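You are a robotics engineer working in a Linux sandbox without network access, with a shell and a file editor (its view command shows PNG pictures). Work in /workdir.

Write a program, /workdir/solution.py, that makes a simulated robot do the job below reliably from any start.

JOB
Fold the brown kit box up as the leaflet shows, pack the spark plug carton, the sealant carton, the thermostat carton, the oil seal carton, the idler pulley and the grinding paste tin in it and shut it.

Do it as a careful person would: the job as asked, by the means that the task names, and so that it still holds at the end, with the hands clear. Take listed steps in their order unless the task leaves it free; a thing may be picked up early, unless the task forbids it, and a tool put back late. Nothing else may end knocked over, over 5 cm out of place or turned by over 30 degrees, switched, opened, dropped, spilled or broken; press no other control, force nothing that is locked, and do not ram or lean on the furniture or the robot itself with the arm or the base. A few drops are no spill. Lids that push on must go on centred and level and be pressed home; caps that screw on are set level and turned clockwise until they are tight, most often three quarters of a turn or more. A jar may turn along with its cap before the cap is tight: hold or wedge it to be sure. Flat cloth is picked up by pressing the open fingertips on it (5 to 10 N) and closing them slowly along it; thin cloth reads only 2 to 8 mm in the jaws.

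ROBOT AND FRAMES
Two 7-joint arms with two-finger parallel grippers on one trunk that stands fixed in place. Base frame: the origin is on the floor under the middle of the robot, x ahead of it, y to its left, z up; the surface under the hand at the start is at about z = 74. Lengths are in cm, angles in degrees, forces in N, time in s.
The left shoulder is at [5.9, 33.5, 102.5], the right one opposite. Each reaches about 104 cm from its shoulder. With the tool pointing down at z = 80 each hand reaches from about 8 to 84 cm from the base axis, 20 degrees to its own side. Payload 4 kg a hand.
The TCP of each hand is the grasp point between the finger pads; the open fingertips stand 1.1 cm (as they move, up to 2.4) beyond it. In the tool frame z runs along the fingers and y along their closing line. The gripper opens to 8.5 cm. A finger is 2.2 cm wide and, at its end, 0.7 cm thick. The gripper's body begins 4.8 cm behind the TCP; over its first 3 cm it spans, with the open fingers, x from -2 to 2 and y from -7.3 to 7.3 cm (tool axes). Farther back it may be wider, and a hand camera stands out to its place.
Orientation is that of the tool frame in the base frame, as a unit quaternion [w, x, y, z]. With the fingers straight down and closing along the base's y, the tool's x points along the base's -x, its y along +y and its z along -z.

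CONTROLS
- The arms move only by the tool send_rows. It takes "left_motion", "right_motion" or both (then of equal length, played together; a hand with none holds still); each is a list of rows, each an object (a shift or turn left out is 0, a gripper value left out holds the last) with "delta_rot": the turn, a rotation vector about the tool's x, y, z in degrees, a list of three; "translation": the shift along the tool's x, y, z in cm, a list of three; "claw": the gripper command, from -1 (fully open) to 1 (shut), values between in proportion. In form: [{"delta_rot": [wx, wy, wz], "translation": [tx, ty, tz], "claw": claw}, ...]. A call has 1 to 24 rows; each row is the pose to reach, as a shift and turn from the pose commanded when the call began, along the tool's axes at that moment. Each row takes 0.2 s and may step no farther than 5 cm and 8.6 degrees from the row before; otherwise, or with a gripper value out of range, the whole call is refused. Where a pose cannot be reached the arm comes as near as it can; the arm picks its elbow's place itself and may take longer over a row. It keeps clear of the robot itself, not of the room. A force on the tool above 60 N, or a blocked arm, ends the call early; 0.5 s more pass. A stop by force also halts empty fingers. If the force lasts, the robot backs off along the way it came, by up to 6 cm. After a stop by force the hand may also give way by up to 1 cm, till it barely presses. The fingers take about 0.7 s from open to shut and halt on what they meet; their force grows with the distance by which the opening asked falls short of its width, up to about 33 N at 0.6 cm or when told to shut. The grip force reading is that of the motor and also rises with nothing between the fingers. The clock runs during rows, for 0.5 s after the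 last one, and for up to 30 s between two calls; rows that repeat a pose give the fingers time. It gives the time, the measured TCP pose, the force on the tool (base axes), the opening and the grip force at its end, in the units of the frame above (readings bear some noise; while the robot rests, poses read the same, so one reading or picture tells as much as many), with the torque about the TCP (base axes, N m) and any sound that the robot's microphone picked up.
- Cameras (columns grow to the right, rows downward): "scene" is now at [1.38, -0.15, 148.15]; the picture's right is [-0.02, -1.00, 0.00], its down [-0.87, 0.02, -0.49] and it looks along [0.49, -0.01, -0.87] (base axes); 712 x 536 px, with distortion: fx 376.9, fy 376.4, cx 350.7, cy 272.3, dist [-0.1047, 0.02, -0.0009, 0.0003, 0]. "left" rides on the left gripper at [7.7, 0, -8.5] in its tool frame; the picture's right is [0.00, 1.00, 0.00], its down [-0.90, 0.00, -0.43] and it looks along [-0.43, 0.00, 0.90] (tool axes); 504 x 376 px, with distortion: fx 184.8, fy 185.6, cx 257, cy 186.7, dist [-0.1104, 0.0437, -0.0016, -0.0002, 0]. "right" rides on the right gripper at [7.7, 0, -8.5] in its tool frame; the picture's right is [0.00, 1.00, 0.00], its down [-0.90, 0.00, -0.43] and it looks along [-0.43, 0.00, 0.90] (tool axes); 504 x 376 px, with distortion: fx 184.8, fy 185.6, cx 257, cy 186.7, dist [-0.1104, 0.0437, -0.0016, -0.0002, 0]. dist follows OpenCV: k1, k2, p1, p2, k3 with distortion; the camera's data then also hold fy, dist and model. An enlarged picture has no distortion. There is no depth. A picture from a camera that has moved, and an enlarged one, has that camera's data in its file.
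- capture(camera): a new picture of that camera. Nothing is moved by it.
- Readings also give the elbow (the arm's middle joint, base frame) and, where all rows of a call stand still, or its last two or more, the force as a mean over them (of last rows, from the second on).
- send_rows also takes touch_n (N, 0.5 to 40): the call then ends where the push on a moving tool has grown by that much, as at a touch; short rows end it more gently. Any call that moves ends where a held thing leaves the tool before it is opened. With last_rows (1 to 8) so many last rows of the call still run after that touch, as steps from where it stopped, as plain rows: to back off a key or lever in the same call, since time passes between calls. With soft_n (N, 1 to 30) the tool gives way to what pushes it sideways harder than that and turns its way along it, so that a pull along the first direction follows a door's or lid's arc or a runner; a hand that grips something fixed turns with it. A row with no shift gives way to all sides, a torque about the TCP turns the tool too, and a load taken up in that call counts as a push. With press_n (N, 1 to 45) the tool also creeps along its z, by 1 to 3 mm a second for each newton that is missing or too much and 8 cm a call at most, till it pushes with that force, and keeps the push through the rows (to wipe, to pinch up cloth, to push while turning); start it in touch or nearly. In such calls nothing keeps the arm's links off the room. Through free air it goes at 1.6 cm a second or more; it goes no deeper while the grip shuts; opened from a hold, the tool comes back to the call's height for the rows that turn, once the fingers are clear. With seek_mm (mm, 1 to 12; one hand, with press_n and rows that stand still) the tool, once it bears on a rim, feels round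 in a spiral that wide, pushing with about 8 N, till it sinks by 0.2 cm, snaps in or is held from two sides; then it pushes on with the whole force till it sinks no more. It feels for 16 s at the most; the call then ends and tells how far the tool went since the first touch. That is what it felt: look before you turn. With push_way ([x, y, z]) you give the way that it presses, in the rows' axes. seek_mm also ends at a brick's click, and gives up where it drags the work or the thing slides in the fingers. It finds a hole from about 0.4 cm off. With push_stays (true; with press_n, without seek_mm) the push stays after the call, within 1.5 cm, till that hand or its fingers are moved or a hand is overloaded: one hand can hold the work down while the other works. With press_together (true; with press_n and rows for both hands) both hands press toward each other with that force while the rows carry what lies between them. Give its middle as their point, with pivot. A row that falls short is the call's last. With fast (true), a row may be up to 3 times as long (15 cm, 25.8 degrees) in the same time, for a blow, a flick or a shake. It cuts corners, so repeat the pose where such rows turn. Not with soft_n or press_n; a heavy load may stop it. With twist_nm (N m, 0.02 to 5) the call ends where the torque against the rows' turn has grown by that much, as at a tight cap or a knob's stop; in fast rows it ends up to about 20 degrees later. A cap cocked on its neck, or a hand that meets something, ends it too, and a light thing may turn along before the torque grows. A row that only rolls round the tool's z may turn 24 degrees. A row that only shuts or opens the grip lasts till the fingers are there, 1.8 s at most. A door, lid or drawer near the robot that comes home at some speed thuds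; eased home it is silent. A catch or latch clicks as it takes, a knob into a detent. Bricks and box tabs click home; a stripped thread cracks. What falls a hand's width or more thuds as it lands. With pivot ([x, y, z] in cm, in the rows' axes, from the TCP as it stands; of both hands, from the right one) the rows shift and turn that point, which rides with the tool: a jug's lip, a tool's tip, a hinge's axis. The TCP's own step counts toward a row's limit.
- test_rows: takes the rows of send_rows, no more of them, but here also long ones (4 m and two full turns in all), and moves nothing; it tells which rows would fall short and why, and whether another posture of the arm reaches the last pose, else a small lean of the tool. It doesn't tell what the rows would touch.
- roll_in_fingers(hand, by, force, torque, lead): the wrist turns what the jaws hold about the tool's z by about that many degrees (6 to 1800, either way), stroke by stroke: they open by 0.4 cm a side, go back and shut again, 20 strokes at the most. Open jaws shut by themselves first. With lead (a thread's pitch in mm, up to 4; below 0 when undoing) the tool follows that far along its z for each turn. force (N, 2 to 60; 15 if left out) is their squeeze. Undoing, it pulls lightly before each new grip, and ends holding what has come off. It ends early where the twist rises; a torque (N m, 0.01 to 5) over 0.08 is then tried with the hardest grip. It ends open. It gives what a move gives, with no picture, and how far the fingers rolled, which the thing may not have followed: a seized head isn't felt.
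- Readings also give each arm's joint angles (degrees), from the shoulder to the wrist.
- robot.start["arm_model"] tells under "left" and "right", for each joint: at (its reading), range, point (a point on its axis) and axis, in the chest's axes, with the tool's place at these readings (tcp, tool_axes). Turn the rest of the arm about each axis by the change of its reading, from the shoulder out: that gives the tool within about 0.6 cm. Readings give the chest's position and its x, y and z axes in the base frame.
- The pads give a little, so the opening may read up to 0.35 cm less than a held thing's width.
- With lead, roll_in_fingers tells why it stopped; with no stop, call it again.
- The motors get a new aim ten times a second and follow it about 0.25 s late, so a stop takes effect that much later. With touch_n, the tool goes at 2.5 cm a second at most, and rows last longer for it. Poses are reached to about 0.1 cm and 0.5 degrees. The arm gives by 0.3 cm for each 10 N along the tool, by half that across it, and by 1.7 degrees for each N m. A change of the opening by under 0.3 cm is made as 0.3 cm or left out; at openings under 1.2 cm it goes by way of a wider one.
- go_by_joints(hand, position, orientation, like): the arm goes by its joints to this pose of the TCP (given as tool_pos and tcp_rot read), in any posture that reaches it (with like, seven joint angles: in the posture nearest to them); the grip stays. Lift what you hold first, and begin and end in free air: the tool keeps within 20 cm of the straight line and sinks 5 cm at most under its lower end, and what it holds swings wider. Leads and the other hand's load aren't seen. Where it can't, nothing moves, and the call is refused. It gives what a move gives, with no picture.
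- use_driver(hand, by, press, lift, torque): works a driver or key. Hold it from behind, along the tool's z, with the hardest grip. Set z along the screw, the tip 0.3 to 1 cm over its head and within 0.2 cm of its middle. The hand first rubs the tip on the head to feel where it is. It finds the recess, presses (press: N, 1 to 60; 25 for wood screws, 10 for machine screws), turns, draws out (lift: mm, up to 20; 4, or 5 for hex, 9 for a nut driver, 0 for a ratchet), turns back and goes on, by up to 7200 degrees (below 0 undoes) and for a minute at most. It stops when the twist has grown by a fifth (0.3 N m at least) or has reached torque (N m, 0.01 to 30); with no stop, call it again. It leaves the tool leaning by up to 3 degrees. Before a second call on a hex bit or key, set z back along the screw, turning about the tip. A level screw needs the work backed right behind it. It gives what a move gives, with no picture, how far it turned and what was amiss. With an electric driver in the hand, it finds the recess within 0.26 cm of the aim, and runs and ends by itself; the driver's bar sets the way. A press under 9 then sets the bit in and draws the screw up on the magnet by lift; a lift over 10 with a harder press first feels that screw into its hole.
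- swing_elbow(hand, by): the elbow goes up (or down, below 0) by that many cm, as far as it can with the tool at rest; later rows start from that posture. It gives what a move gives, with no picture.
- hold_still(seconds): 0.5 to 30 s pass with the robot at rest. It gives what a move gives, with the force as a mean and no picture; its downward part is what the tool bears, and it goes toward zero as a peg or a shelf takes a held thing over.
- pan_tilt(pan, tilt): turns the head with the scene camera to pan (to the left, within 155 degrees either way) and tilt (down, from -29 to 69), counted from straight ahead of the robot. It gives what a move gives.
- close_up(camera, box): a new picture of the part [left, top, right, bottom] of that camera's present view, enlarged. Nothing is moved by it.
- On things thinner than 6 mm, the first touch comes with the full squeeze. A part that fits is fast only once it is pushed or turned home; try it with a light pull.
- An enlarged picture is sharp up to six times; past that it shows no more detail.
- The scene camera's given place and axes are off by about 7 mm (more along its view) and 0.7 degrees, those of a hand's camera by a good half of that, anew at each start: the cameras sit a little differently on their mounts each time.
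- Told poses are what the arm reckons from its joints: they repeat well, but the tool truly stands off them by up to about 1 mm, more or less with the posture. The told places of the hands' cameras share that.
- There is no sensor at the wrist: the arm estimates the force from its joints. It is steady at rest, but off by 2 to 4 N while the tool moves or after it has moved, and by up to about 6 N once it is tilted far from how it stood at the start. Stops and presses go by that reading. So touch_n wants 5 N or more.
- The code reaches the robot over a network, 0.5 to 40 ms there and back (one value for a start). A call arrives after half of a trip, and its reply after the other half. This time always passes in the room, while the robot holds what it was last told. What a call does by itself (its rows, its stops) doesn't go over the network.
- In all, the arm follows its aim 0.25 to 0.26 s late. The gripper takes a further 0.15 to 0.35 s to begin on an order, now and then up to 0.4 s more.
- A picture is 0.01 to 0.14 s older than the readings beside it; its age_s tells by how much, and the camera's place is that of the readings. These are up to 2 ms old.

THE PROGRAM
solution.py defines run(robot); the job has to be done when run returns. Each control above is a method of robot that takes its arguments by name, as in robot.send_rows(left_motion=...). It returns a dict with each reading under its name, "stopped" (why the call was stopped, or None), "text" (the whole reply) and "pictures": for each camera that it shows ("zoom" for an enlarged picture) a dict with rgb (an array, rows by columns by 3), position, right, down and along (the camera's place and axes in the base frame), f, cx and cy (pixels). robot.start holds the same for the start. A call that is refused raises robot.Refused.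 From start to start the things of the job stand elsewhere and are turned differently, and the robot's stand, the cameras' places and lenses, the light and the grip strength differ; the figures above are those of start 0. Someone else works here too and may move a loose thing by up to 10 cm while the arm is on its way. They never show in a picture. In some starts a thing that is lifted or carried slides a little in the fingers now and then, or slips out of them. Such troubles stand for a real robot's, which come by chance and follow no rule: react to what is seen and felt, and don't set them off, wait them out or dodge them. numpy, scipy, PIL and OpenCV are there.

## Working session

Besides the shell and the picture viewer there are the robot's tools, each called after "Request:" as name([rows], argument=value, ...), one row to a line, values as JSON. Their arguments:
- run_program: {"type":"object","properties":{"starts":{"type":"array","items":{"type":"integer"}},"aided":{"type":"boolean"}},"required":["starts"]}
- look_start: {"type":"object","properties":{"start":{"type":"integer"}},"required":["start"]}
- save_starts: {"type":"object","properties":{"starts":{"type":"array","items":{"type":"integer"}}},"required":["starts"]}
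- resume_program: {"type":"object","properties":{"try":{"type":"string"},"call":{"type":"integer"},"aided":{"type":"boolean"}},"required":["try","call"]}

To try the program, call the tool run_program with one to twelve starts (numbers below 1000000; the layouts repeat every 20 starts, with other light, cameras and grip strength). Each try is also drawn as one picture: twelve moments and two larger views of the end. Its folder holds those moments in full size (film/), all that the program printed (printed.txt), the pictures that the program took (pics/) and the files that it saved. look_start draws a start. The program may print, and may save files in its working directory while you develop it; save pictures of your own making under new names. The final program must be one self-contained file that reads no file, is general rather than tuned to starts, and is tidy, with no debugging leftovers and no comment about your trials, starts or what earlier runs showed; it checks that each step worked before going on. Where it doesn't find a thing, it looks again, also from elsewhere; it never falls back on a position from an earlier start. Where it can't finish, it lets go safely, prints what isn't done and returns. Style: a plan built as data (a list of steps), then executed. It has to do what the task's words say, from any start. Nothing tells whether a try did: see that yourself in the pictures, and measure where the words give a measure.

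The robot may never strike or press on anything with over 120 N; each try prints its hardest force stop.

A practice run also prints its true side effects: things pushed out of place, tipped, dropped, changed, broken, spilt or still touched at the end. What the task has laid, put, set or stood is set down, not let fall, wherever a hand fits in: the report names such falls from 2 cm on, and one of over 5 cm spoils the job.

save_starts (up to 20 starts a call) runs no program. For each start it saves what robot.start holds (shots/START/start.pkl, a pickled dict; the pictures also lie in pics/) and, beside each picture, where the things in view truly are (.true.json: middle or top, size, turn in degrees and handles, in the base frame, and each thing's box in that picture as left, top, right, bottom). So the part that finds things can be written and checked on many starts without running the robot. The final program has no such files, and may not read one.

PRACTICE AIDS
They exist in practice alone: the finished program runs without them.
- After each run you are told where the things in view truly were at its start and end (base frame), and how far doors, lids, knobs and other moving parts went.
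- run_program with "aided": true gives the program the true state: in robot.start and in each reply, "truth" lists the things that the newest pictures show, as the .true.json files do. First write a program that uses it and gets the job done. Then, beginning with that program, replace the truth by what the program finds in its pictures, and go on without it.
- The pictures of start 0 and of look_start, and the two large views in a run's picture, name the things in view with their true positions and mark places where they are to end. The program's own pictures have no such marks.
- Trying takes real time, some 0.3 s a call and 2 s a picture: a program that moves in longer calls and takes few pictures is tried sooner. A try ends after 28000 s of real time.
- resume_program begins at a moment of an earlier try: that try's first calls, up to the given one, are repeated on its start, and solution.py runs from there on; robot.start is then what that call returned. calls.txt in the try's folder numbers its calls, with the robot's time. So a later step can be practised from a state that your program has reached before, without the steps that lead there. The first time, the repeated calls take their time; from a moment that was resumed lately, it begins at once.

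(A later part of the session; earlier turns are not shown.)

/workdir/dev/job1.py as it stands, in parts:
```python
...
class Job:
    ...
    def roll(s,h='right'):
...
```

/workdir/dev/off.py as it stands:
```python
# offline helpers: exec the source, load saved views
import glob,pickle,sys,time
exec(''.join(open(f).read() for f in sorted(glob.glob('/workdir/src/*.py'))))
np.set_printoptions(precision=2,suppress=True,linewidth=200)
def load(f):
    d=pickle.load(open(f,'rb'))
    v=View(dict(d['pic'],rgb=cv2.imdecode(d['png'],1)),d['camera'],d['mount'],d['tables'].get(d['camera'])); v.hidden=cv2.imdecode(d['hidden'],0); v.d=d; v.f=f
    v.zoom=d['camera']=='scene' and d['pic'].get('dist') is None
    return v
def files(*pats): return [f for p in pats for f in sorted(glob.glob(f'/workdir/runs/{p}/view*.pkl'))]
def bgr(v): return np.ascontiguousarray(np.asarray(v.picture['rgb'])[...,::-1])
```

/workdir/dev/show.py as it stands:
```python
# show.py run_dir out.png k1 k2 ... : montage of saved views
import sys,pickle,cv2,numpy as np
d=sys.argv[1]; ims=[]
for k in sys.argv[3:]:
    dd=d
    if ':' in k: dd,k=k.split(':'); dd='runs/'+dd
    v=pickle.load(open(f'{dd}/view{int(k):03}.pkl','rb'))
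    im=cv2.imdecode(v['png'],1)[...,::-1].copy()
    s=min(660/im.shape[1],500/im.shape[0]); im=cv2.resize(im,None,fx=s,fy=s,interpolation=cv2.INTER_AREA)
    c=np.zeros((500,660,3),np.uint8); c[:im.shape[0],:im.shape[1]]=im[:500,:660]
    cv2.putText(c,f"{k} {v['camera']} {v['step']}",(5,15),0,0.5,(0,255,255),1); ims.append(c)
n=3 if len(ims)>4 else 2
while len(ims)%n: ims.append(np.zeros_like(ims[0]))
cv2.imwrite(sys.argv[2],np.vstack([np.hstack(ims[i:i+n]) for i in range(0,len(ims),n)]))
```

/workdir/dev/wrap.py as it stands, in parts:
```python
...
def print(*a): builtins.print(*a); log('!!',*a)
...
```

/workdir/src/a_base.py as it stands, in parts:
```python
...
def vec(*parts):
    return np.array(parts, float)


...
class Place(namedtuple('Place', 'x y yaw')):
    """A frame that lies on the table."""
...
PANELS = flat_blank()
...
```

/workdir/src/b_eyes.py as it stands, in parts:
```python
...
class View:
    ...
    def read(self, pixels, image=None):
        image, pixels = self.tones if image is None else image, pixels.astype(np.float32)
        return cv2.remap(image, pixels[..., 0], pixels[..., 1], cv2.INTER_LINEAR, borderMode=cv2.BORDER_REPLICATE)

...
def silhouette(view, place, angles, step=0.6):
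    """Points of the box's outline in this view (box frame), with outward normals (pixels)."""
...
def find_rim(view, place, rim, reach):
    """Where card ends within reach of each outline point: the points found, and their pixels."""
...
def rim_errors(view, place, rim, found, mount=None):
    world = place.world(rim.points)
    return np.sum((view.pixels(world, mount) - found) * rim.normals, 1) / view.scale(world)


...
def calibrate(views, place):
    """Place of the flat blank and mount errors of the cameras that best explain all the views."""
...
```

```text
start 149: the program ran to its end; ended at 624 s after 301 calls; force stops 0; side effects: none; picture: runs/067_start149/film.png
truly, at the start (base frame, cm): brown kit box middle [58.5, -17.3, 74.1], turned 14.0 degrees; spark plug carton middle [50.8, 20.8, 75.2], turned -2.0 degrees; brown kit box inside top [58.4, -17.1, 74.3], turned 14.0 degrees; sealant carton middle [71.3, 21.0, 75.1], turned 82.0 degrees; thermostat carton middle [37.0, -42.3, 75.4], turned -9.0 degrees; oil seal carton middle [46.6, -50.3, 74.9], turned 143.0 degrees; idler pulley middle [62.1, -45.8, 75.2], turned -51.0 degrees; grinding paste tin middle [50.0, 31.2, 75.2], turned 3.0 degrees; brown kit box left front ear middle [48.2, -31.0, 74.1], turned to -0.0 degrees (shut 90.0, open 0.0); brown kit box inner wall middle [62.6, -33.5, 74.1], turned to -0.0 degrees (shut 90.0, open 0.0); brown kit box wall top middle [61.9, -30.6, 74.1], turned to -0.0 degrees (shut 90.0, open 0.0); brown kit box front wall middle [61.2, -27.7, 74.1], turned to -0.0 degrees (shut 90.0, open 0.0); brown kit box lid flap middle [50.8, 12.8, 74.1], turned to 0.0 degrees (shut 90.0, open 0.0); brown kit box lid middle [53.2, 3.2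, 74.1], turned to 0.0 degrees (shut 90.0, open 0.0); brown kit box left side middle [45.6, -20.6, 74.1], turned to 0.0 degrees (shut 90.0, open 0.0); brown kit box right lid wing middle [65.0, 6.6, 74.1], turned to 0.0 degrees (shut 90.0, open 0.0)
truly, at the end (base frame, cm): brown kit box middle [55.4, -15.6, 74.1], turned -5.0 degrees; brown kit box wall top middle [54.7, -23.5, 79.5], turned to 82.5 degrees (shut 90.0, open 0.0); brown kit box front wall middle [54.7, -23.8, 76.8], turned to 89.5 degrees (shut 90.0, open 0.0); brown kit box inner wall middle [54.7, -23.1, 76.9], turned to 96.7 degrees (shut 90.0, open 0.0); brown kit box lid flap middle [54.8, -22.6, 76.8], turned to 86.0 degrees (shut 90.0, open 0.0); brown kit box left front ear middle [47.0, -22.8, 76.8], turned to 89.6 degrees (shut 90.0, open 0.0); brown kit box lid middle [55.5, -14.9, 79.2], turned to 93.8 degrees (shut 90.0, open 0.0); brown kit box right side middle [66.0, -16.6, 76.8], turned to 89.5 degrees (shut 90.0, open 0.0); brown kit box right lid wing middle [65.6, -16.1, 77.2], turned to 89.5 degrees (shut 90.0, open 0.0); brown kit box left side middle [44.8, -14.7, 76.8], turned to 89.5 degrees (shut 90.0, open 0.0); brown kit box left lid wing middle [45.2, -14.3, 77.2], turned to 88.9 degrees (shut 90.0, open 0.0); brown kit box back wall middle [56.1, -7.4, 76.8], turned to 87.7 degrees (shut 90.0, open 0.0); brown kit box left back ear middle [48.4, -7.2, 76.8], turned to 89.7 degrees (shut 90.0, open 0.0); short boot middle [48.8, -75.2, 74.9], turned -180.0 degrees; leaflet middle [88.2, -15.9, 87.3], turned -99.0 degrees
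truly, parts that move: brown kit box left front ear turns from 90 (shut) to 0 (open) degrees: -0 at the start, -77.4 to 159.7 on the way, 89.6 at the end; brown kit box inner wall turns from 90 (shut) to 0 (open) degrees: -0 at the start, -0 to 129.5 on the way, 96.7 at the end; brown kit box wall top turns from 90 (shut) to 0 (open) degrees: -0 at the start, -0 to 82.7 on the way, 82.5 at the end; brown kit box front wall turns from 90 (shut) to 0 (open) degrees: -0 at the start, -0.1 to 90.5 on the way, 89.5 at the end; brown kit box lid flap turns from 90 (shut) to 0 (open) degrees: 0 at the start, 0 to 115 on the way, 86 at the end; brown kit box lid turns from 90 (shut) to 0 (open) degrees: 0 at the start, -1.8 to 93.8 on the way, 93.8 at the end; brown kit box left side turns from 90 (shut) to 0 (open) degrees: 0 at the start, 0 to 160.8 on the way, 89.5 at the end; brown kit box right lid wing turns from 90 (shut) to 0 (open) degrees: 0 at the start, 0 to 159.7 on the way, 89.5 at the end
pack the idler pulley: the idler pulley is not in the fingers

start 150: the program ran to its end; ended at 623 s after 311 calls; force stops 0; side effects: none; picture: runs/067_start150/film.png
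truly, at the start (base frame, cm): brown kit box middle [44.5, -7.0, 74.1], turned 7.0 degrees; spark plug carton middle [34.7, 29.8, 75.2], turned 170.0 degrees; brown kit box inside top [44.5, -6.8, 74.3], turned 7.0 degrees; sealant carton middle [60.3, 31.9, 75.1], turned -80.0 degrees; thermostat carton middle [38.7, -40.7, 75.4], turned 18.0 degrees; oil seal carton middle [46.8, -35.7, 74.9], turned 6.0 degrees; idler pulley middle [59.6, -36.3, 75.2], turned -179.0 degrees; grinding paste tin middle [40.4, 40.0, 75.2], turned -179.0 degrees; brown kit box right lid wing middle [54.2, 15.7, 74.1], turned to 0.0 degrees (shut 90.0, open 0.0); brown kit box lid flap middle [41.0, 23.8, 74.1], turned to 0.0 degrees (shut 90.0, open 0.0); brown kit box lid middle [42.1, 14.0, 74.1], turned to 0.0 degrees (shut 90.0, open 0.0); brown kit box right back ear middle [56.5, 5.2, 74.1], turned to 0.0 degrees (shut 90.0, open 0.0); brown kit box inner wall middle [46.4, -23.6, 74.1], turned to -0.0 degrees (shut 90.0, open 0.0); brown kit box wall top middle [46.1, -20.7, 74.1], turned to -0.0 degrees (shut 90.0, open 0.0); brown kit box back wall middle [43.2, 3.8, 74.1], turned to -0.0 degrees (shut 90.0, open 0.0); brown kit box front wall middle [45.7, -17.8, 74.1], turned to -0.0 degrees (shut 90.0, open 0.0)
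truly, at the end (base frame, cm): brown kit box middle [43.2, -7.7, 74.1], turned 2.0 degrees; brown kit box wall top middle [43.4, -15.5, 79.5], turned to 88.7 degrees (shut 90.0, open 0.0); brown kit box front wall middle [43.4, -15.8, 76.8], turned to 89.5 degrees (shut 90.0, open 0.0); brown kit box inner wall middle [43.4, -15.1, 76.9], turned to 90.6 degrees (shut 90.0, open 0.0); brown kit box lid flap middle [43.4, -14.7, 76.7], turned to 85.6 degrees (shut 90.0, open 0.0); brown kit box left front ear middle [35.7, -15.7, 76.8], turned to 89.6 degrees (shut 90.0, open 0.0); brown kit box lid middle [43.2, -6.9, 79.2], turned to 94.2 degrees (shut 90.0, open 0.0); brown kit box right side middle [53.9, -7.3, 76.8], turned to 89.6 degrees (shut 90.0, open 0.0); brown kit box right lid wing middle [53.3, -6.9, 77.1], turned to 91.3 degrees (shut 90.0, open 0.0); brown kit box left side middle [32.5, -8.0, 76.8], turned to 89.6 degrees (shut 90.0, open 0.0); brown kit box left lid wing middle [33.0, -7.5, 77.1], turned to 91.1 degrees (shut 90.0, open 0.0); brown kit box back wall middle [43.0, 0.6, 76.8], turned to 87.7 degrees (shut 90.0, open 0.0); brown kit box left back ear middle [35.2, 0.0, 76.8], turned to 89.6 degrees (shut 90.0, open 0.0); short boot middle [38.7, -65.2, 74.9], turned -180.0 degrees; leaflet middle [73.5, 2.4, 87.3], turned -91.0 degrees
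truly, parts that move: brown kit box right lid wing turns from 90 (shut) to 0 (open) degrees: 0 at the start, 0 to 162.6 on the way, 91.3 at the end; brown kit box lid flap turns from 90 (shut) to 0 (open) degrees: 0 at the start, 0 to 117.1 on the way, 85.6 at the end; brown kit box lid turns from 90 (shut) to 0 (open) degrees: 0 at the start, -2.2 to 94.2 on the way, 94.2 at the end; brown kit box right back ear turns from 90 (shut) to 0 (open) degrees: 0 at the start, -76.7 to 156.9 on the way, 86.8 at the end; brown kit box inner wall turns from 90 (shut) to 0 (open) degrees: -0 at the start, -0 to 130.9 on the way, 90.6 at the end; brown kit box wall top turns from 90 (shut) to 0 (open) degrees: -0 at the start, -1.8 to 90.3 on the way, 88.7 at the end; brown kit box back wall turns from 90 (shut) to 0 (open) degrees: -0 at the start, -0.1 to 87.7 on the way, 87.7 at the end; brown kit box front wall turns from 90 (shut) to 0 (open) degrees: -0 at the start, -0.2 to 90.5 on the way, 89.5 at the end
pack the grinding paste tin: the grinding paste tin is not in the fingers

start 151: the program ran to its end; ended at 643 s after 305 calls; force stops 0; side effects: none; picture: runs/067_start151/film.png
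truly, at the start (base frame, cm): brown kit box middle [55.6, -14.3, 74.1], turned 16.0 degrees; spark plug carton middle [46.3, 27.3, 75.2], turned -53.0 degrees; brown kit box inside top [55.6, -14.1, 74.3], turned 16.0 degrees; sealant carton middle [73.1, 21.4, 75.1], turned -67.0 degrees; thermostat carton middle [41.2, -46.2, 75.4], turned -171.0 degrees; oil seal carton middle [55.2, -51.7, 74.9], turned 145.0 degrees; idler pulley middle [38.3, -35.0, 75.2], turned -41.0 degrees; grinding paste tin middle [57.1, 38.4, 75.2], turned -174.0 degrees; brown kit box inner wall middle [60.1, -30.4, 74.1], turned to -0.0 degrees (shut 90.0, open 0.0); brown kit box left front ear middle [45.7, -28.2, 74.1], turned to -0.0 degrees (shut 90.0, open 0.0); brown kit box wall top middle [59.3, -27.6, 74.1], turned to -0.0 degrees (shut 90.0, open 0.0); brown kit box front wall middle [58.5, -24.7, 74.1], turned to -0.0 degrees (shut 90.0, open 0.0); brown kit box lid middle [50.0, 6.1, 74.1], turned to 0.0 degrees (shut 90.0, open 0.0); brown kit box lid flap middle [47.4, 15.6, 74.1], turned to 0.0 degrees (shut 90.0, open 0.0); brown kit box left lid wing middle [38.1, 3.1, 74.1], turned to 0.0 degrees (shut 90.0, open 0.0); brown kit box left side middle [42.8, -17.8, 74.1], turned to 0.0 degrees (shut 90.0, open 0.0)
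truly, at the end (base frame, cm): brown kit box middle [52.5, -14.6, 74.1], turned 5.0 degrees; brown kit box wall top middle [53.1, -22.4, 79.5], turned to 80.8 degrees (shut 90.0, open 0.0); brown kit box front wall middle [53.2, -22.7, 76.8], turned to 89.5 degrees (shut 90.0, open 0.0); brown kit box inner wall middle [53.1, -22.0, 77.0], turned to 98.4 degrees (shut 90.0, open 0.0); brown kit box lid flap middle [53.1, -21.5, 76.6], turned to 85.2 degrees (shut 90.0, open 0.0); brown kit box left front ear middle [45.4, -23.0, 76.8], turned to 89.6 degrees (shut 90.0, open 0.0); brown kit box lid middle [52.4, -13.9, 79.1], turned to 94.6 degrees (shut 90.0, open 0.0); brown kit box right side middle [63.1, -13.6, 76.8], turned to 89.7 degrees (shut 90.0, open 0.0); brown kit box right lid wing middle [62.5, -13.2, 77.1], turned to 91.2 degrees (shut 90.0, open 0.0); brown kit box left side middle [41.8, -15.5, 76.8], turned to 89.7 degrees (shut 90.0, open 0.0); brown kit box left lid wing middle [42.3, -15.0, 77.1], turned to 90.8 degrees (shut 90.0, open 0.0); brown kit box back wall middle [51.7, -6.3, 76.8], turned to 87.8 degrees (shut 90.0, open 0.0); brown kit box left back ear middle [44.1, -7.4, 76.8], turned to 89.7 degrees (shut 90.0, open 0.0); leaflet middle [85.4, -18.3, 87.3], turned -83.0 degrees; short boot middle [48.8, -70.2, 74.9], turned -180.0 degrees; short boot middle [36.8, -73.7, 74.9], turned 0.0 degrees
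truly, parts that move: brown kit box inner wall turns from 90 (shut) to 0 (open) degrees: -0 at the start, -0 to 134.8 on the way, 98.4 at the end; brown kit box left front ear turns from 90 (shut) to 0 (open) degrees: -0 at the start, -77.9 to 162.9 on the way, 89.6 at the end; brown kit box wall top turns from 90 (shut) to 0 (open) degrees: -0 at the start, -0.2 to 81 on the way, 80.8 at the end; brown kit box front wall turns from 90 (shut) to 0 (open) degrees: -0 at the start, -0.1 to 90.6 on the way, 89.5 at the end; brown kit box lid turns from 90 (shut) to 0 (open) degrees: 0 at the start, -2 to 94.6 on the way, 94.6 at the end; brown kit box lid flap turns from 90 (shut) to 0 (open) degrees: 0 at the start, 0 to 116.4 on the way, 85.2 at the end; brown kit box left lid wing turns from 90 (shut) to 0 (open) degrees: 0 at the start, 0 to 161 on the way, 90.8 at the end; brown kit box left side turns from 90 (shut) to 0 (open) degrees: 0 at the start, 0 to 160.9 on the way, 89.7 at the end
roll the front wall over the ears: the inner wall is not in the fingers
```

```bash
cd /workdir; cut -c1-220 runs/067_start145/log.txt | head -40; echo; cut -c1-220 runs/067_start147/log.txt | head; python3 dev/show.py x /tmp/a.png 067_start147:1 067_start147:2 067_start147:3 067_start147:4 067_start147:5 067_start147:6
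```

```text
#0 find the blank call 0 t=0
    mounts [-0.44  0.21 -0.48 -0.26  0.06 -0.16] [-0.56 -0.26 -0.25 -0.36  0.42 -1.29] [ 0.28  0.03 -0.32  0.08  1.78 -0.04] err [0.09 0.14 0.29]
    joint margin (1, 'r7') force 2.64
#1 find the table edge and the leaflet call 14 t=40
#2 find the parts call 16 t=44
    look 9 agree 1.00 moved [-0.08 -0.01  0.05] err [0.01 0.12 0.34]
    part 8 spark p True score 0.60 at [64.7 23.9] err [-0.5  0.1  1. ] z1.2 tilt 0
    part 8 sealant True score 0.77 at [54.3 24. ] err [-0.4 -0.1  0. ] z1.1 tilt 0
    part 8 thermos True score 0.76 at [ 56.6 -52.1] err [0.4 0.4 1. ] z1.4 tilt 0
    part 8 oil sea True score 0.82 at [ 44.1 -49.2] err [0.4 0.2 0. ] z0.9 tilt 0
    part 8 idler p True score 0.59 at [ 69.2 -46.2] err [0.4 0.4 0. ] z1.2 tilt 0
    part 8 grindin True score 0.82 at [45.  22.2] err [-0.4 -0.2  0. ] z1.2 tilt 0
#3 choose where to fold call 19 t=46
    box [ 50.01 -20.78 -11.73] edge [ 32.11 -22.55   0.5 ] leaflet [80.74 -9.82 -7.5 ] station [ 51.5 -17.    3. ] 1
#4 clear the way call 19 t=46
#5 raise the first side wall call 19 t=46
    look 10 agree 1.00 moved [-0.    0.01 -0.01] err [0.01 0.13 0.34]
    look 11 agree 0.95 moved [-0.3  -0.16 -0.61] err [0.01 0.17 0.54]
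    hinge 11 far wall true 0.1 seen 84.5 | 
#6 find the parts again call 30 t=82
    look 14 agree 0.85 moved [ 0.   -0.01  0.02] err [0.01 0.15 0.5 ]
    part 13 spark p True score 0.60 at [65.1 24.1] err [-0.1  0.3  0. ] z1.2 tilt 0
    part 13 sealant True score 0.77 at [54.3 24. ] err [-0.4 -0.1  0. ] z1.1 tilt 0
    part 13 thermos True score 0.76 at [ 56.6 -52.1] err [0.4 0.4 0. ] z1.4 tilt 0
    part 13 oil sea True score 0.82 at [ 44.1 -49.2] err [0.4 0.2 0. ] z0.9 tilt 0
    part 13 idler p True score 0.60 at [ 69.2 -46.2] err [0.4 0.4 0. ] z1.2 tilt 0
    part 13 grindin True score 0.82 at [45.  22.2] err [-0.4 -0.2  0. ] z1.2 tilt 0
#7 clear the way again call 33 t=86
#8 move the blank call 33 t=86
    look 15 agree 0.87 moved [-0.01 -0.    0.01] err [0.01 0.15 0.51]
!! move the blank: the wall is not in the fingers
    look 17 agree 0.85 moved [ 0.01  0.   -0.02] err [0.02 0.15 0.49]
    part 16 spark p True score 0.60 at [64.7 23.9] err [-0.5  0.1  1. ] z1.2 tilt 0
    part 16 sealant True score 0.77 at [54.3 24. ] err [-0.4 -0.1  0. ] z1.1 tilt 0
    part 16 thermos True score 0.76 at [ 56.6 -52.1] err [0.4 0.4 0. ] z1.4 tilt 0
    part 16 oil sea True score 0.82 at [ 44.1 -49.2] err [0.4 0.2 0. ] z0.9 tilt 0
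    part 16 idler p True score 0.59 at [ 69.2 -46.2] err [0.4 0.4 0. ] z1.2 tilt 0
    part 16 grindin True score 0.83 at [45.  22.2] err [-0.4 -0.2  0. ] z1.2 tilt 0
    look 18 agree 0.87 moved [ 0.01 -0.    0.03] err [0.03 0.15 0.52]
!! move the blank: the wall is not in the fingers

#0 find the blank call 0 t=0
!! find the blank: the cameras do not agree about the blank
!! find the blank: the cameras do not agree about the blank
!! find the blank: the cameras do not agree about the blank
!! find the blank: the cameras do not agree about the blank
    mounts [0. 0. 0. 0. 0. 0.] [0. 0. 0. 0. 0. 0.] [0. 0. 0. 0. 0. 0.] err [-0.9  1.3  2. ]
    joint margin (5, 'r7') force 3.62
!! Not done: find the blank
```

View /tmp/a.png

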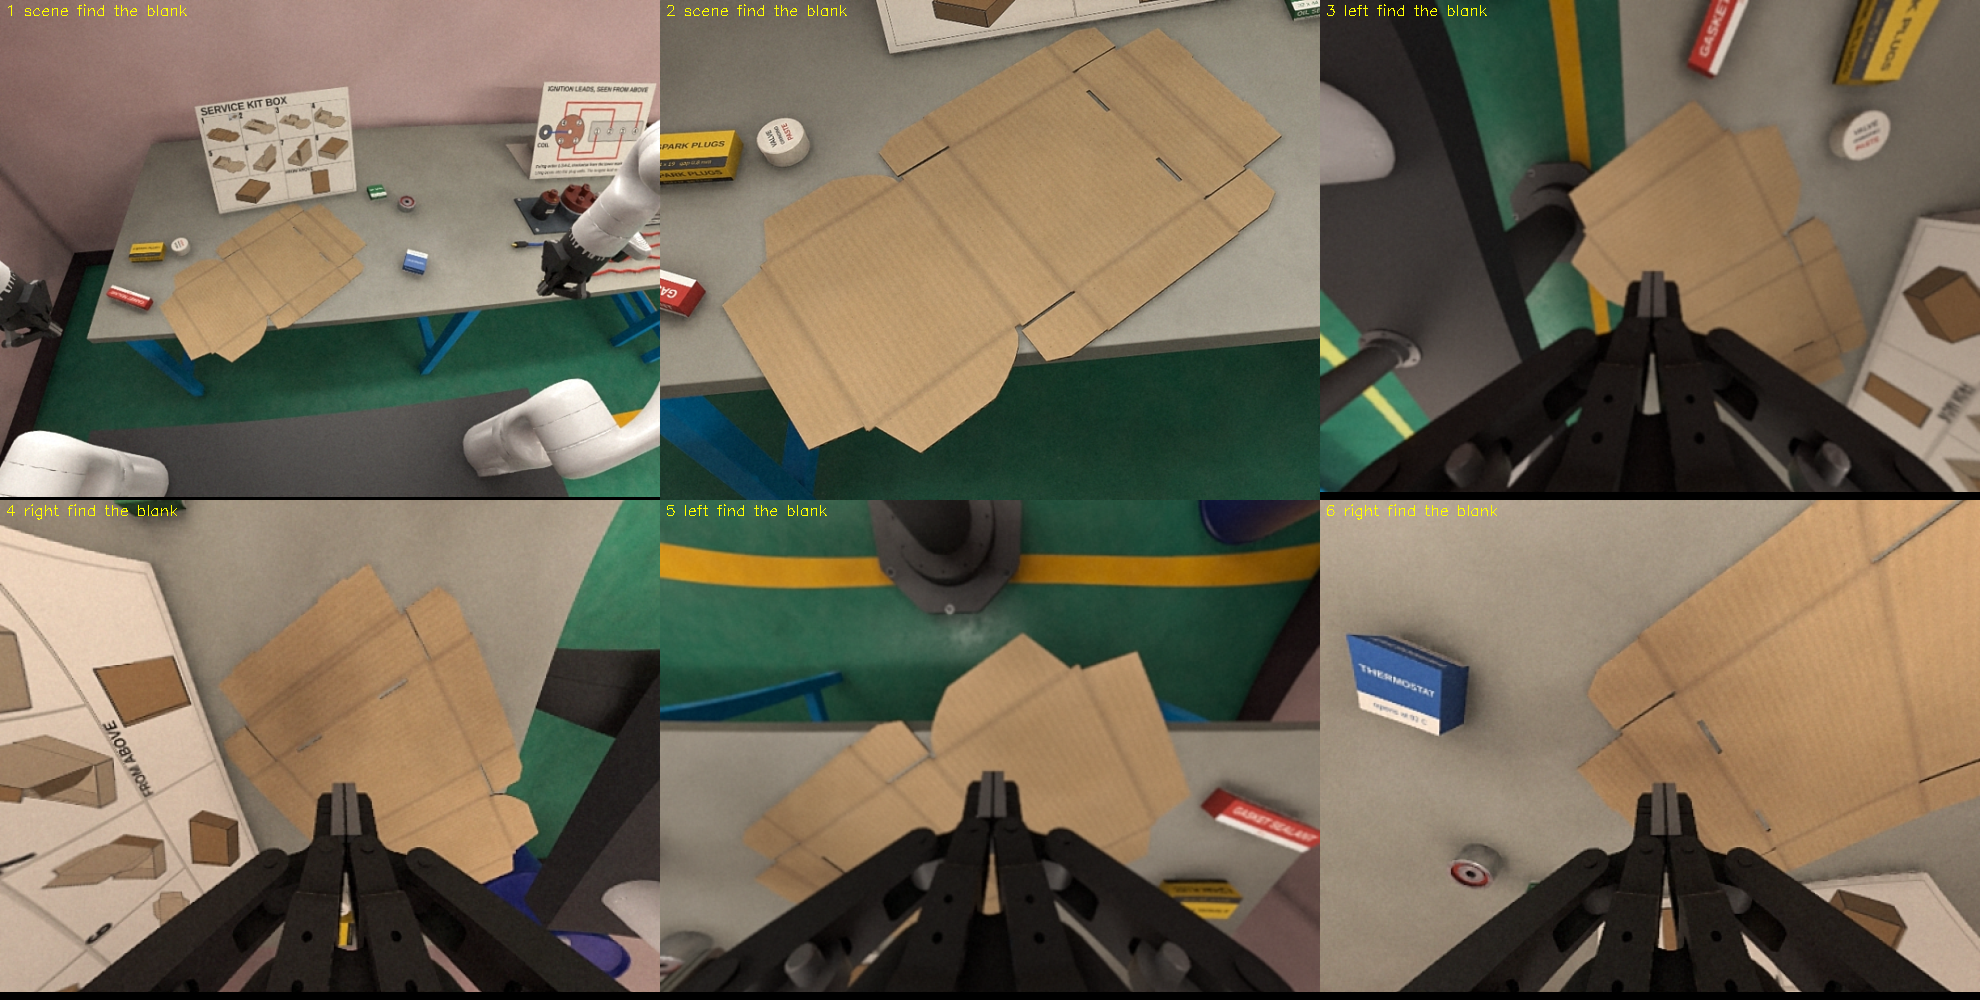

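```bash
cd /workdir; cat > /tmp/t.py <<'EOF'
exec(open('/workdir/dev/off.py').read())
def cal(d,show=False):
    vs=[load(f) for f in files(d)[:6]]
    for v in vs: v.mount=np.zeros(6)
    box=Place(*vs[1].d['box'])
    b,m,a=calibrate(vs,box)
    ag=[]
    for v in vs:
        rim=silhouette(v,b,{}); r=find_rim(v,b,rim,0.25); ag.append((len(rim.points),len(r[1]),int(np.sum(np.abs(rim_errors(v,b,*r))<0.12))))
    print(d,a,ag,vec(*b)-vs[1].d['tbox'])
    if show:
        cv2.imwrite('/tmp/a.png',np.hstack([cv2.resize((np.clip(v.card,0,1.4)*180).astype(np.uint8),(504,376)) for v in vs[2:]]))
        for v in vs: print(v.camera,v.table)
cal('067_start147',True)
for d in sorted(glob.glob('/workdir/runs/06[57]_*')): cal(d.split('/')[-1])
EOF
python3 /tmp/t.py
```

```text
067_start147 32 [(259, 254, 185), (243, 242, 219), (160, 159, 121), (152, 151, 124), (161, 156, 144), (66, 66, 33)] [0.11 0.37 0.88]
scene [5.04 5.   4.89]
scene [5.04 5.   4.89]
left [4.78 4.7  4.58]
right [5.07 4.98 4.84]
left [4.78 4.7  4.58]
right [5.07 4.98 4.84]
065_start128 71 [(255, 252, 186), (242, 239, 217), (152, 144, 129), (139, 137, 126), (101, 101, 96), (105, 97, 71)] [0.02 0.1  0.13]
065_start129 70 [(258, 252, 226), (241, 240, 219), (150, 150, 143), (142, 140, 123), (125, 118, 107), (90, 90, 75)] [0.03 0.12 0.31]
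065_start130 71 [(246, 241, 227), (243, 241, 223), (150, 143, 135), (139, 132, 119), (114, 112, 94), (82, 82, 70)] [-0.06  0.12  0.17]
065_start131 54 [(258, 254, 190), (243, 241, 214), (159, 159, 147), (132, 125, 112), (158, 151, 146), (71, 71, 54)] [-0.03  0.18 -0.33]
065_start132 78 [(258, 253, 231), (246, 245, 230), (150, 146, 122), (139, 139, 115), (159, 154, 147), (98, 97, 77)] [-0.04  0.12  0.27]
065_start133 86 [(248, 243, 202), (243, 239, 215), (157, 157, 139), (136, 135, 118), (102, 101, 89), (114, 108, 86)] [0.21 0.09 0.53]
065_start134 81 [(252, 225, 188), (246, 235, 201), (150, 138, 104), (126, 120, 87), (123, 120, 82), (103, 103, 87)] [0.1  0.13 0.39]
065_start135 55 [(248, 243, 211), (243, 241, 211), (152, 142, 94), (131, 126, 95), (124, 122, 97), (71, 70, 55)] [0.16 0.24 0.67]
065_start136 57 [(250, 243, 200), (247, 244, 220), (155, 152, 137), (128, 125, 115), (119, 118, 99), (74, 73, 57)] [0.11 0.09 0.05]
065_start137 80 [(248, 241, 210), (243, 240, 225), (156, 154, 139), (139, 128, 86), (91, 89, 83), (110, 98, 78)] [0.24 0.12 0.26]
065_start138 80 [(248, 240, 180), (243, 242, 221), (147, 145, 135), (125, 125, 117), (123, 119, 87), (99, 99, 80)] [0.08 0.05 0.6 ]
065_start139 68 [(256, 254, 180), (243, 242, 223), (152, 136, 115), (133, 133, 117), (118, 107, 96), (86, 86, 68)] [0.01 0.11 0.45]
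067_start140 74 [(244, 241, 192), (243, 241, 225), (158, 156, 144), (136, 134, 120), (94, 94, 93), (109, 97, 74)] [ 0.04 -0.03 -0.63]
067_start141 44 [(257, 249, 204), (246, 243, 232), (167, 157, 104), (149, 146, 75), (164, 161, 141), (66, 66, 44)] [0.02 0.37 0.34]
067_start142 75 [(251, 137, 121), (244, 174, 172), (151, 142, 133), (139, 127, 119), (113, 112, 91), (93, 93, 77)] [-0.02  0.05  0.03]
067_start143 77 [(261, 255, 199), (245, 245, 226), (149, 149, 115), (151, 150, 125), (161, 155, 142), (100, 100, 76)] [0.01 0.32 0.45]
067_start144 47 [(244, 241, 223), (243, 240, 215), (156, 156, 133), (142, 141, 112), (81, 81, 47), (126, 104, 79)] [ 0.02  0.05 -0.05]
067_start145 91 [(245, 242, 212), (244, 244, 223), (156, 153, 137), (143, 121, 93), (109, 107, 94), (108, 103, 92)] [0.09 0.14 0.29]
067_start146 67 [(252, 247, 196), (244, 243, 222), (150, 131, 106), (132, 122, 89), (127, 118, 93), (85, 84, 67)] [0.17 0.24 0.21]
067_start147 32 [(259, 254, 185), (243, 242, 219), (160, 159, 121), (152, 151, 124), (161, 156, 144), (66, 66, 33)] [0.11 0.37 0.88]
067_start148 73 [(255, 251, 219), (241, 240, 229), (150, 150, 138), (135, 126, 118), (103, 103, 88), (105, 95, 74)] [0.06 0.06 0.01]
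067_start149 53 [(257, 248, 169), (244, 243, 210), (148, 148, 139), (143, 142, 117), (119, 118, 99), (74, 73, 53)] [0.03 0.23 0.24]
067_start150 57 [(249, 242, 189), (245, 243, 218), (157, 142, 136), (133, 124, 109), (121, 117, 94), (72, 71, 57)] [0.06 0.3  0.45]
067_start151 61 [(257, 255, 175), (245, 244, 206), (155, 155, 147), (136, 129, 115), (155, 152, 143), (77, 77, 61)] [0.18 0.24 0.16]<string>:36: RuntimeWarning: invalid value encountered in divide
```

View /tmp/a.png

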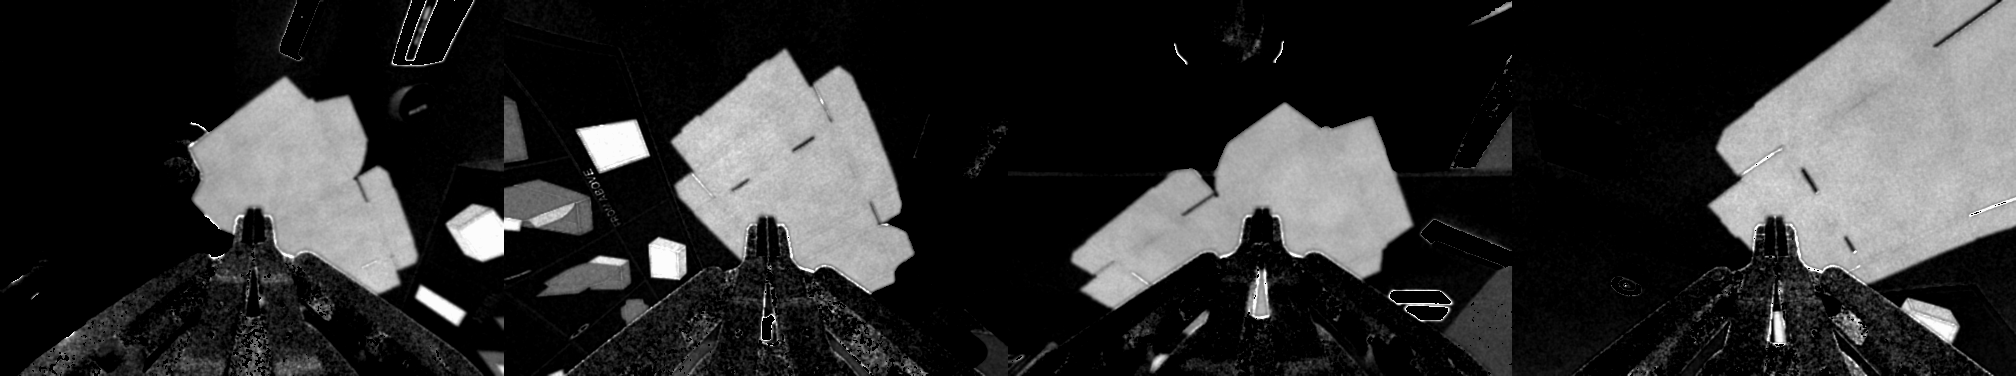

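```bash
cd /workdir; cat > /tmp/t.py <<'EOF'
exec(open('/workdir/dev/off.py').read())
import collections
R=collections.defaultdict(lambda: collections.defaultdict(list))
def cal(d):
    vs=[load(f) for f in files(d)[:6]]
    for v in vs: v.mount=np.zeros(6)
    box=Place(*vs[1].d['box'])
    b,m,a=calibrate(vs,box)
    print(d[-3:],'yaw%4.0f'%b.yaw,*[x.round(1) for x in m.values()],vec(*b)-vs[1].d['tbox'],[round(v.picture.get('age_s',-1),2) for v in vs[2:]])
    for i,v in enumerate(vs):
        r=find_rim(v,b,silhouette(v,b,{}),0.35); e=rim_errors(v,b,*r)
        for p,n,x in zip(r[0].points,r[0].names,e):
            o=np.array(PANELS[n].outline); a_,b_=o,np.roll(o,-1,0)
            t=np.clip(np.sum((p[:2]-a_)*(b_-a_),1)/np.sum((b_-a_)**2,1),0,1); k=np.argmin(np.linalg.norm(a_+t[:,None]*(b_-a_)-p[:2],axis=1))
            R[(n,tuple(a_[k].round(1).tolist()),tuple(b_[k].round(1).tolist()))][i].append(x)
for d in sorted(glob.glob('/workdir/runs/06[57]_*')): cal(d.split('/')[-1])
for k,v in R.items():
    if sum(map(len,v.values()))>150: print(f'{str(k):60}',' '.join(f'{np.median(v[i]):5.2f}' if len(v[i])>10 else '     ' for i in range(6)))
EOF
python3 /tmp/t.py 2>/dev/null
```

```text
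128 yaw -12 [-0.7  0.7 -0.6 -0.1  0.   0.2] [-0.3 -0.2 -0.3 -0.3  0.1  0.1] [ 0.4  0.6  0.2 -0.   0.4 -0.6] [0.02 0.1  0.13] [0.02, 0.04, 0.03, 0.02]
129 yaw  15 [-0.1  0.7  0.1  0.5 -0.2  0.6] [-0.4  0.1 -0.3  0.5  0.  -1.1] [-0.1 -0.3  0.5  0.8  0.7  0.9] [0.03 0.12 0.31] [0.08, 0.09, 0.1, 0.09]
130 yaw   7 [-0.6  0.4 -0.3  0.1  0.1  0.3] [ 0.6  0.1 -0.5  0.2  0.4  0.4] [0.4 0.3 0.3 0.9 1.6 0.7] [-0.06  0.12  0.17] [0.04, 0.04, 0.04, 0.03]
131 yaw  16 [ 0.1  0.3  0.1  0.1 -0.1 -0.7] [-0.9 -0.2 -0.2  0.3  0.4  1.1] [ 0.8 -0.8  0.3 -0.4  0.3  2.3] [-0.03  0.18 -0.33] [0.02, 0.04, 0.05, 0.05]
132 yaw  18 [-0.2  0.3 -0.1 -0.  -0.1 -0.1] [-0.1 -0.1 -0.1  0.1 -0.1 -0.8] [ 1.  -0.3 -0.3  0.8  1.   0.7] [-0.04  0.12  0.27] [0.13, 0.13, 0.13, 0.12]
133 yaw -15 [-0.8  0.3 -0.1 -0.4 -0.2 -0.3] [-0.2  0.2 -0.5  0.2 -0.1 -0.6] [ 0.6 -0.2 -1.1 -0.4  0.2  0.5] [0.21 0.09 0.53] [0.03, 0.03, 0.05, 0.04]
134 yaw   0 [-0.7  0.5 -0.6  0.3 -0.1 -0.1] [-0.7 -0.1 -0.5  0.   0.4 -0.3] [ 1.  -0.5 -0.4  0.2  1.2  1.4] [0.1  0.13 0.39] [0.05, 0.03, 0.03, 0.01]
135 yaw   5 [-1.1  0.5 -0.4 -0.3 -0.3 -0.7] [-0.9 -0.6 -0.8  0.   0.1  0.1] [ 0.5 -0.2 -0.3 -0.1  1.4  0.9] [0.16 0.24 0.67] [0.02, 0.03, 0.03, 0.05]
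136 yaw   5 [-0.6  0.1 -0.2 -0.2 -0.2  1.1] [-0.2 -0.4 -0.1 -0.   0.2  0. ] [ 0.5 -0.3  0.3 -0.3  1.2  1.6] [0.11 0.09 0.05] [0.04, 0.04, 0.02, 0.04]
137 yaw -17 [-1.3  0.4 -0.2 -0.3 -0.3  0.7] [ 0.  -0.3 -0.4  0.2  0.6 -0.1] [ 0.1  0.  -0.4 -0.6  1.1  1. ] [0.24 0.12 0.26] [0.11, 0.12, 0.14, 0.13]
138 yaw   4 [-0.4  0.6 -0.5 -0.5 -0.6 -0.1] [-0.8  0.1 -0.5 -0.1 -0.1 -0.6] [-0.2  0.1  0.1  0.2  0.4  1.4] [0.08 0.05 0.6 ] [0.04, 0.03, 0.04, 0.03]
139 yaw   7 [-0.1  0.2 -0.5 -0.4  0.2  0.1] [-0.6  0.3 -0.2  0.  -0.7 -0.1] [-0.5 -0.1 -0.1  0.5  1.1  1.3] [0.01 0.11 0.45] [0.02, 0.03, 0.04, 0.05]
140 yaw -22 [-0.4  0.6  0.5  0.   0.2 -0. ] [ 0.  -0.4  0.3 -0.1  0.2  0. ] [ 0.5  0.1  0.2 -1.4  1.4  0.6] [ 0.04 -0.03 -0.63] [0.03, 0.04, 0.02, 0.03]
141 yaw  34 [-0.2  0.2 -0.5  0.2 -0.3  0.8] [-0.2 -0.3 -0.1  0.3  0.7 -0.7] [ 0.6 -1.9 -0.1  1.3  1.4  0.1] [0.02 0.37 0.34] [0.03, 0.04, 0.02, 0.03]
142 yaw   6 [-0.3  0.   0.1 -0.2  0.2  0.4] [-0.4 -0.1 -0.3  0.2  0.3 -0.2] [-0.7  0.5 -0.7 -0.2  0.6  0.5] [-0.02  0.05  0.03] [0.04, 0.03, 0.04, 0.04]
143 yaw  29 [-0.4  0.2  0.  -0.3 -0.2 -0.4] [-0.2  0.   0.2  0.5  0.1 -0.3] [ 0.6 -0.4 -0.6  1.4  0.1  0.2] [0.01 0.32 0.45] [0.04, 0.05, 0.03, 0.04]
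144 yaw -24 [-1.4  0.4 -0.2 -0.3 -0.9  0.5] [ 0.   0.2 -0.2 -0.2  0.5 -0.2] [ 0.7  0.1 -0.9 -1.   1.1 -0.5] [ 0.02  0.05 -0.05] [0.04, 0.03, 0.05, 0.05]
145 yaw -12 [-0.4  0.2 -0.5 -0.3  0.1 -0.2] [-0.6 -0.3 -0.2 -0.4  0.4 -1.3] [ 0.3  0.  -0.3  0.1  1.8 -0. ] [0.09 0.14 0.29] [0.02, 0.03, 0.05, 0.03]
146 yaw   8 [-0.5  0.4  0.3  0.2 -0.6 -0. ] [-1.1 -0.2 -0.8  0.  -0.5  0.4] [ 0.7 -0.6  0.4  0.5  0.6  0.4] [0.17 0.24 0.21] [0.03, 0.04, 0.02, 0.03]
147 yaw  35 [-0.1  0.2 -0.3  0.2 -0.  -0.1] [-1.  -0.4 -0.3 -0.  -0.5  0.5] [ 0.7 -0.5  0.3  1.2  0.6  1.6] [0.11 0.37 0.88] [0.08, 0.09, 0.08, 0.1]
148 yaw -12 [-0.6  0.2  0.1  0.  -0.2  0.5] [-0.4 -0.4  0.1 -0.3  0.4 -0. ] [ 0.5  0.  -0.4 -0.7  1.3 -0.2] [0.06 0.06 0.01] [0.04, 0.02, 0.04, 0.03]
149 yaw  15 [-0.7  0.5 -0.6  0.2 -0.2  0.4] [-0.3 -0.1 -0.4  0.3  0.1  0.2] [-0.3  0.   0.4  0.9  0.4 -0.2] [0.03 0.23 0.24] [0.04, 0.02, 0.04, 0.03]
150 yaw   7 [-0.8 -0.  -0.2 -0.2  0.3 -0.1] [-0.9 -0.2 -0.5  0.2  0.1  0.6] [ 0.7 -0.5  0.4  0.8  2.1 -0.2] [0.06 0.3  0.45] [0.03, 0.02, 0.02, 0.01]
151 yaw  16 [-0.1  0.8 -0.1 -0.7 -0.3 -0.5] [-0.7  0.1 -0.8  0.1  0.2 -0.2] [ 0.  -1.   0.3  1.1  0.4  0. ] [0.18 0.24 0.16] [0.03, 0.04, 0.04, 0.04]
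(np.str_('inner wall'), (10.4, -14.1), (10.2, -19.2))         0.03  0.09  0.03  0.15  0.15      
(np.str_('inner wall'), (10.2, -19.2), (7.7, -19.2))         -0.01 -0.07       -0.07 -0.08      
(np.str_('inner wall'), (7.6, -19.4), (4.2, -19.4))           0.04 -0.06       -0.06 -0.02 -0.18
(np.str_('inner wall'), (4.1, -19.2), (-4.1, -19.2))          0.00                   -0.07      
(np.str_('inner wall'), (-4.2, -19.4), (-7.6, -19.4))         0.08 -0.00       -0.05  0.02 -0.21
(np.str_('inner wall'), (-7.7, -19.2), (-10.2, -19.2))        0.03  0.01       -0.07  0.01 -0.24
(np.str_('inner wall'), (-10.2, -19.2), (-10.4, -14.1))       0.15 -0.05        0.02  0.01  0.06
(np.str_('flap'), (9.8, 28.7), (8.6, 33.0))                  -0.03  0.06  0.08        0.01  0.10
(np.str_('flap'), (8.6, 33.0), (-8.6, 33.0))                 -0.02  0.02 -0.04       -0.06 -0.03
(np.str_('flap'), (-8.6, 33.0), (-9.8, 28.7))                 0.08 -0.10  0.02  0.01  0.00      
(np.str_('near wall'), (-16.0, -7.8), (-16.0, 7.8))           0.12 -0.07  0.02  0.01  0.04  0.02
(np.str_('near wing'), (-12.1, 14.8), (-13.0, 15.8))          0.16 -0.03  0.06  0.47  0.06  0.13
(np.str_('near wing'), (-13.0, 15.8), (-13.8, 17.1))          0.13 -0.06  0.04  0.25  0.05  0.10
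(np.str_('near wing'), (-13.8, 17.1), (-14.7, 18.8))          0.12 -0.08  0.05  0.13  0.03  0.08
(np.str_('near wing'), (-14.7, 18.8), (-14.7, 26.2))          0.08 -0.12  0.02 -0.02  0.01 -0.05
(np.str_('near wing'), (-14.7, 26.2), (-10.2, 27.9))         -0.01 -0.02 -0.06 -0.06 -0.02      
(np.str_('near front ear'), (-15.8, -7.8), (-15.8, -11.8))    0.10 -0.08 -0.04 -0.02 -0.01  0.01
(np.str_('near front ear'), (-15.8, -11.8), (-14.8, -13.7))   0.15 -0.03       -0.01  0.07 -0.04
(np.str_('near front ear'), (-14.8, -13.7), (-11.0, -13.7))   0.02 -0.04       -0.08  0.00 -0.20
(np.str_('near back ear'), (-15.8, 7.8), (-15.8, 11.8))       0.10 -0.07  0.04 -0.04  0.08  0.02
(np.str_('near back ear'), (-15.8, 11.8), (-14.8, 13.7))      0.13 -0.04  0.11 -0.05  0.10  0.03
(np.str_('near back ear'), (-14.8, 13.7), (-11.0, 13.7))      0.02  0.00  0.12 -0.13  0.00 -0.02
(np.str_('far wall'), (16.0, -7.8), (16.0, 7.8))             -0.04  0.04  0.01  0.00 -0.02  0.00
(np.str_('far wing'), (12.1, 14.8), (13.0, 15.8))             0.09  0.06  0.06              0.11
(np.str_('far wing'), (13.0, 15.8), (13.8, 17.1))             0.02  0.05  0.04  0.25        0.10
(np.str_('far wing'), (13.8, 17.1), (14.7, 18.8))             0.01  0.03  0.05  0.16        0.06
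(np.str_('far wing'), (14.7, 18.8), (14.7, 26.2))            -0.06  0.01  0.06 -0.03        0.02
(np.str_('far wing'), (14.7, 26.2), (10.2, 27.9))            -0.10 -0.02 -0.03       -0.05 -0.03
(np.str_('far front ear'), (15.8, -7.8), (15.8, -11.8))      -0.05  0.02 -0.03  0.04  0.05      
(np.str_('far front ear'), (15.8, -11.8), (14.8, -13.7))      0.00  0.01        0.07  0.03      
(np.str_('far front ear'), (14.8, -13.7), (11.0, -13.7))     -0.04 -0.14 -0.16 -0.06 -0.12      
(np.str_('far back ear'), (15.8, 7.8), (15.8, 11.8))         -0.04  0.04  0.04 -0.02        0.01
(np.str_('far back ear'), (15.8, 11.8), (14.8, 13.7))        -0.01  0.06  0.11 -0.06        0.01
(np.str_('far back ear'), (14.8, 13.7), (11.0, 13.7))         0.05  0.01  0.15 -0.16        0.01
```

```bash
cd /workdir; cat dev/t2.py; python3 dev/show.py x /tmp/a.png 067_start145:11 067_start145:12 059_start105:11 059_start105:12; grep -h "hinge" runs/059_start105/log.txt | head -3
```

```text
exec(open('/workdir/dev/off.py').read())
# for each confirm view: the measured angle; and the same test on the confirm view before it (a fold that did not take)
EXP={'near wall':90,'far wall':90,'near wing':91,'far wing':91,'flap':66,'back wall':33,'lid':92,'front wall':90}
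for run in sorted(r for p in sys.argv[1:] for r in glob.glob('/workdir/runs/'+p)):
    prev=None; out=[]
    for l in open(run+'/log.txt'):
        m=re.match(r'\s+hinge (\d+) (.*) true',l)
        if not m: continue
        v=load(f'{run}/view{int(m[1]):03}.pkl'); n=m[2]; d=v.d; A=dict(d['angles']); A[n]=EXP.get(n,88)
        p,a=fit_box(v,Place(*d['box']),A,d['loose'])
        s=f"{n} {d['tangles'].get(n,np.nan):.0f}->{hinge_angle([v,load(f"{run}/view{int(m[1])+1:03}.pkl")],p,A,n):.0f}"
        if prev and n!='lid': s+=f" ({prev[0].d['tangles'].get(n,np.nan):.0f}->{hinge_angle(prev[0],prev[1],A,n):.0f})"
        prev=(v,p); out.append(s)
    print(run[-12:],' | '.join(out))
    hinge 8 far wall true 88.0 seen 86.0 | ffe=-39
    hinge 13 near wall true 89.9 seen 87.5 | nfe=-41 ffe=-39
    hinge 16 far front ear true 87.3 seen 95.0 | nfe=-41 ffe=87
```

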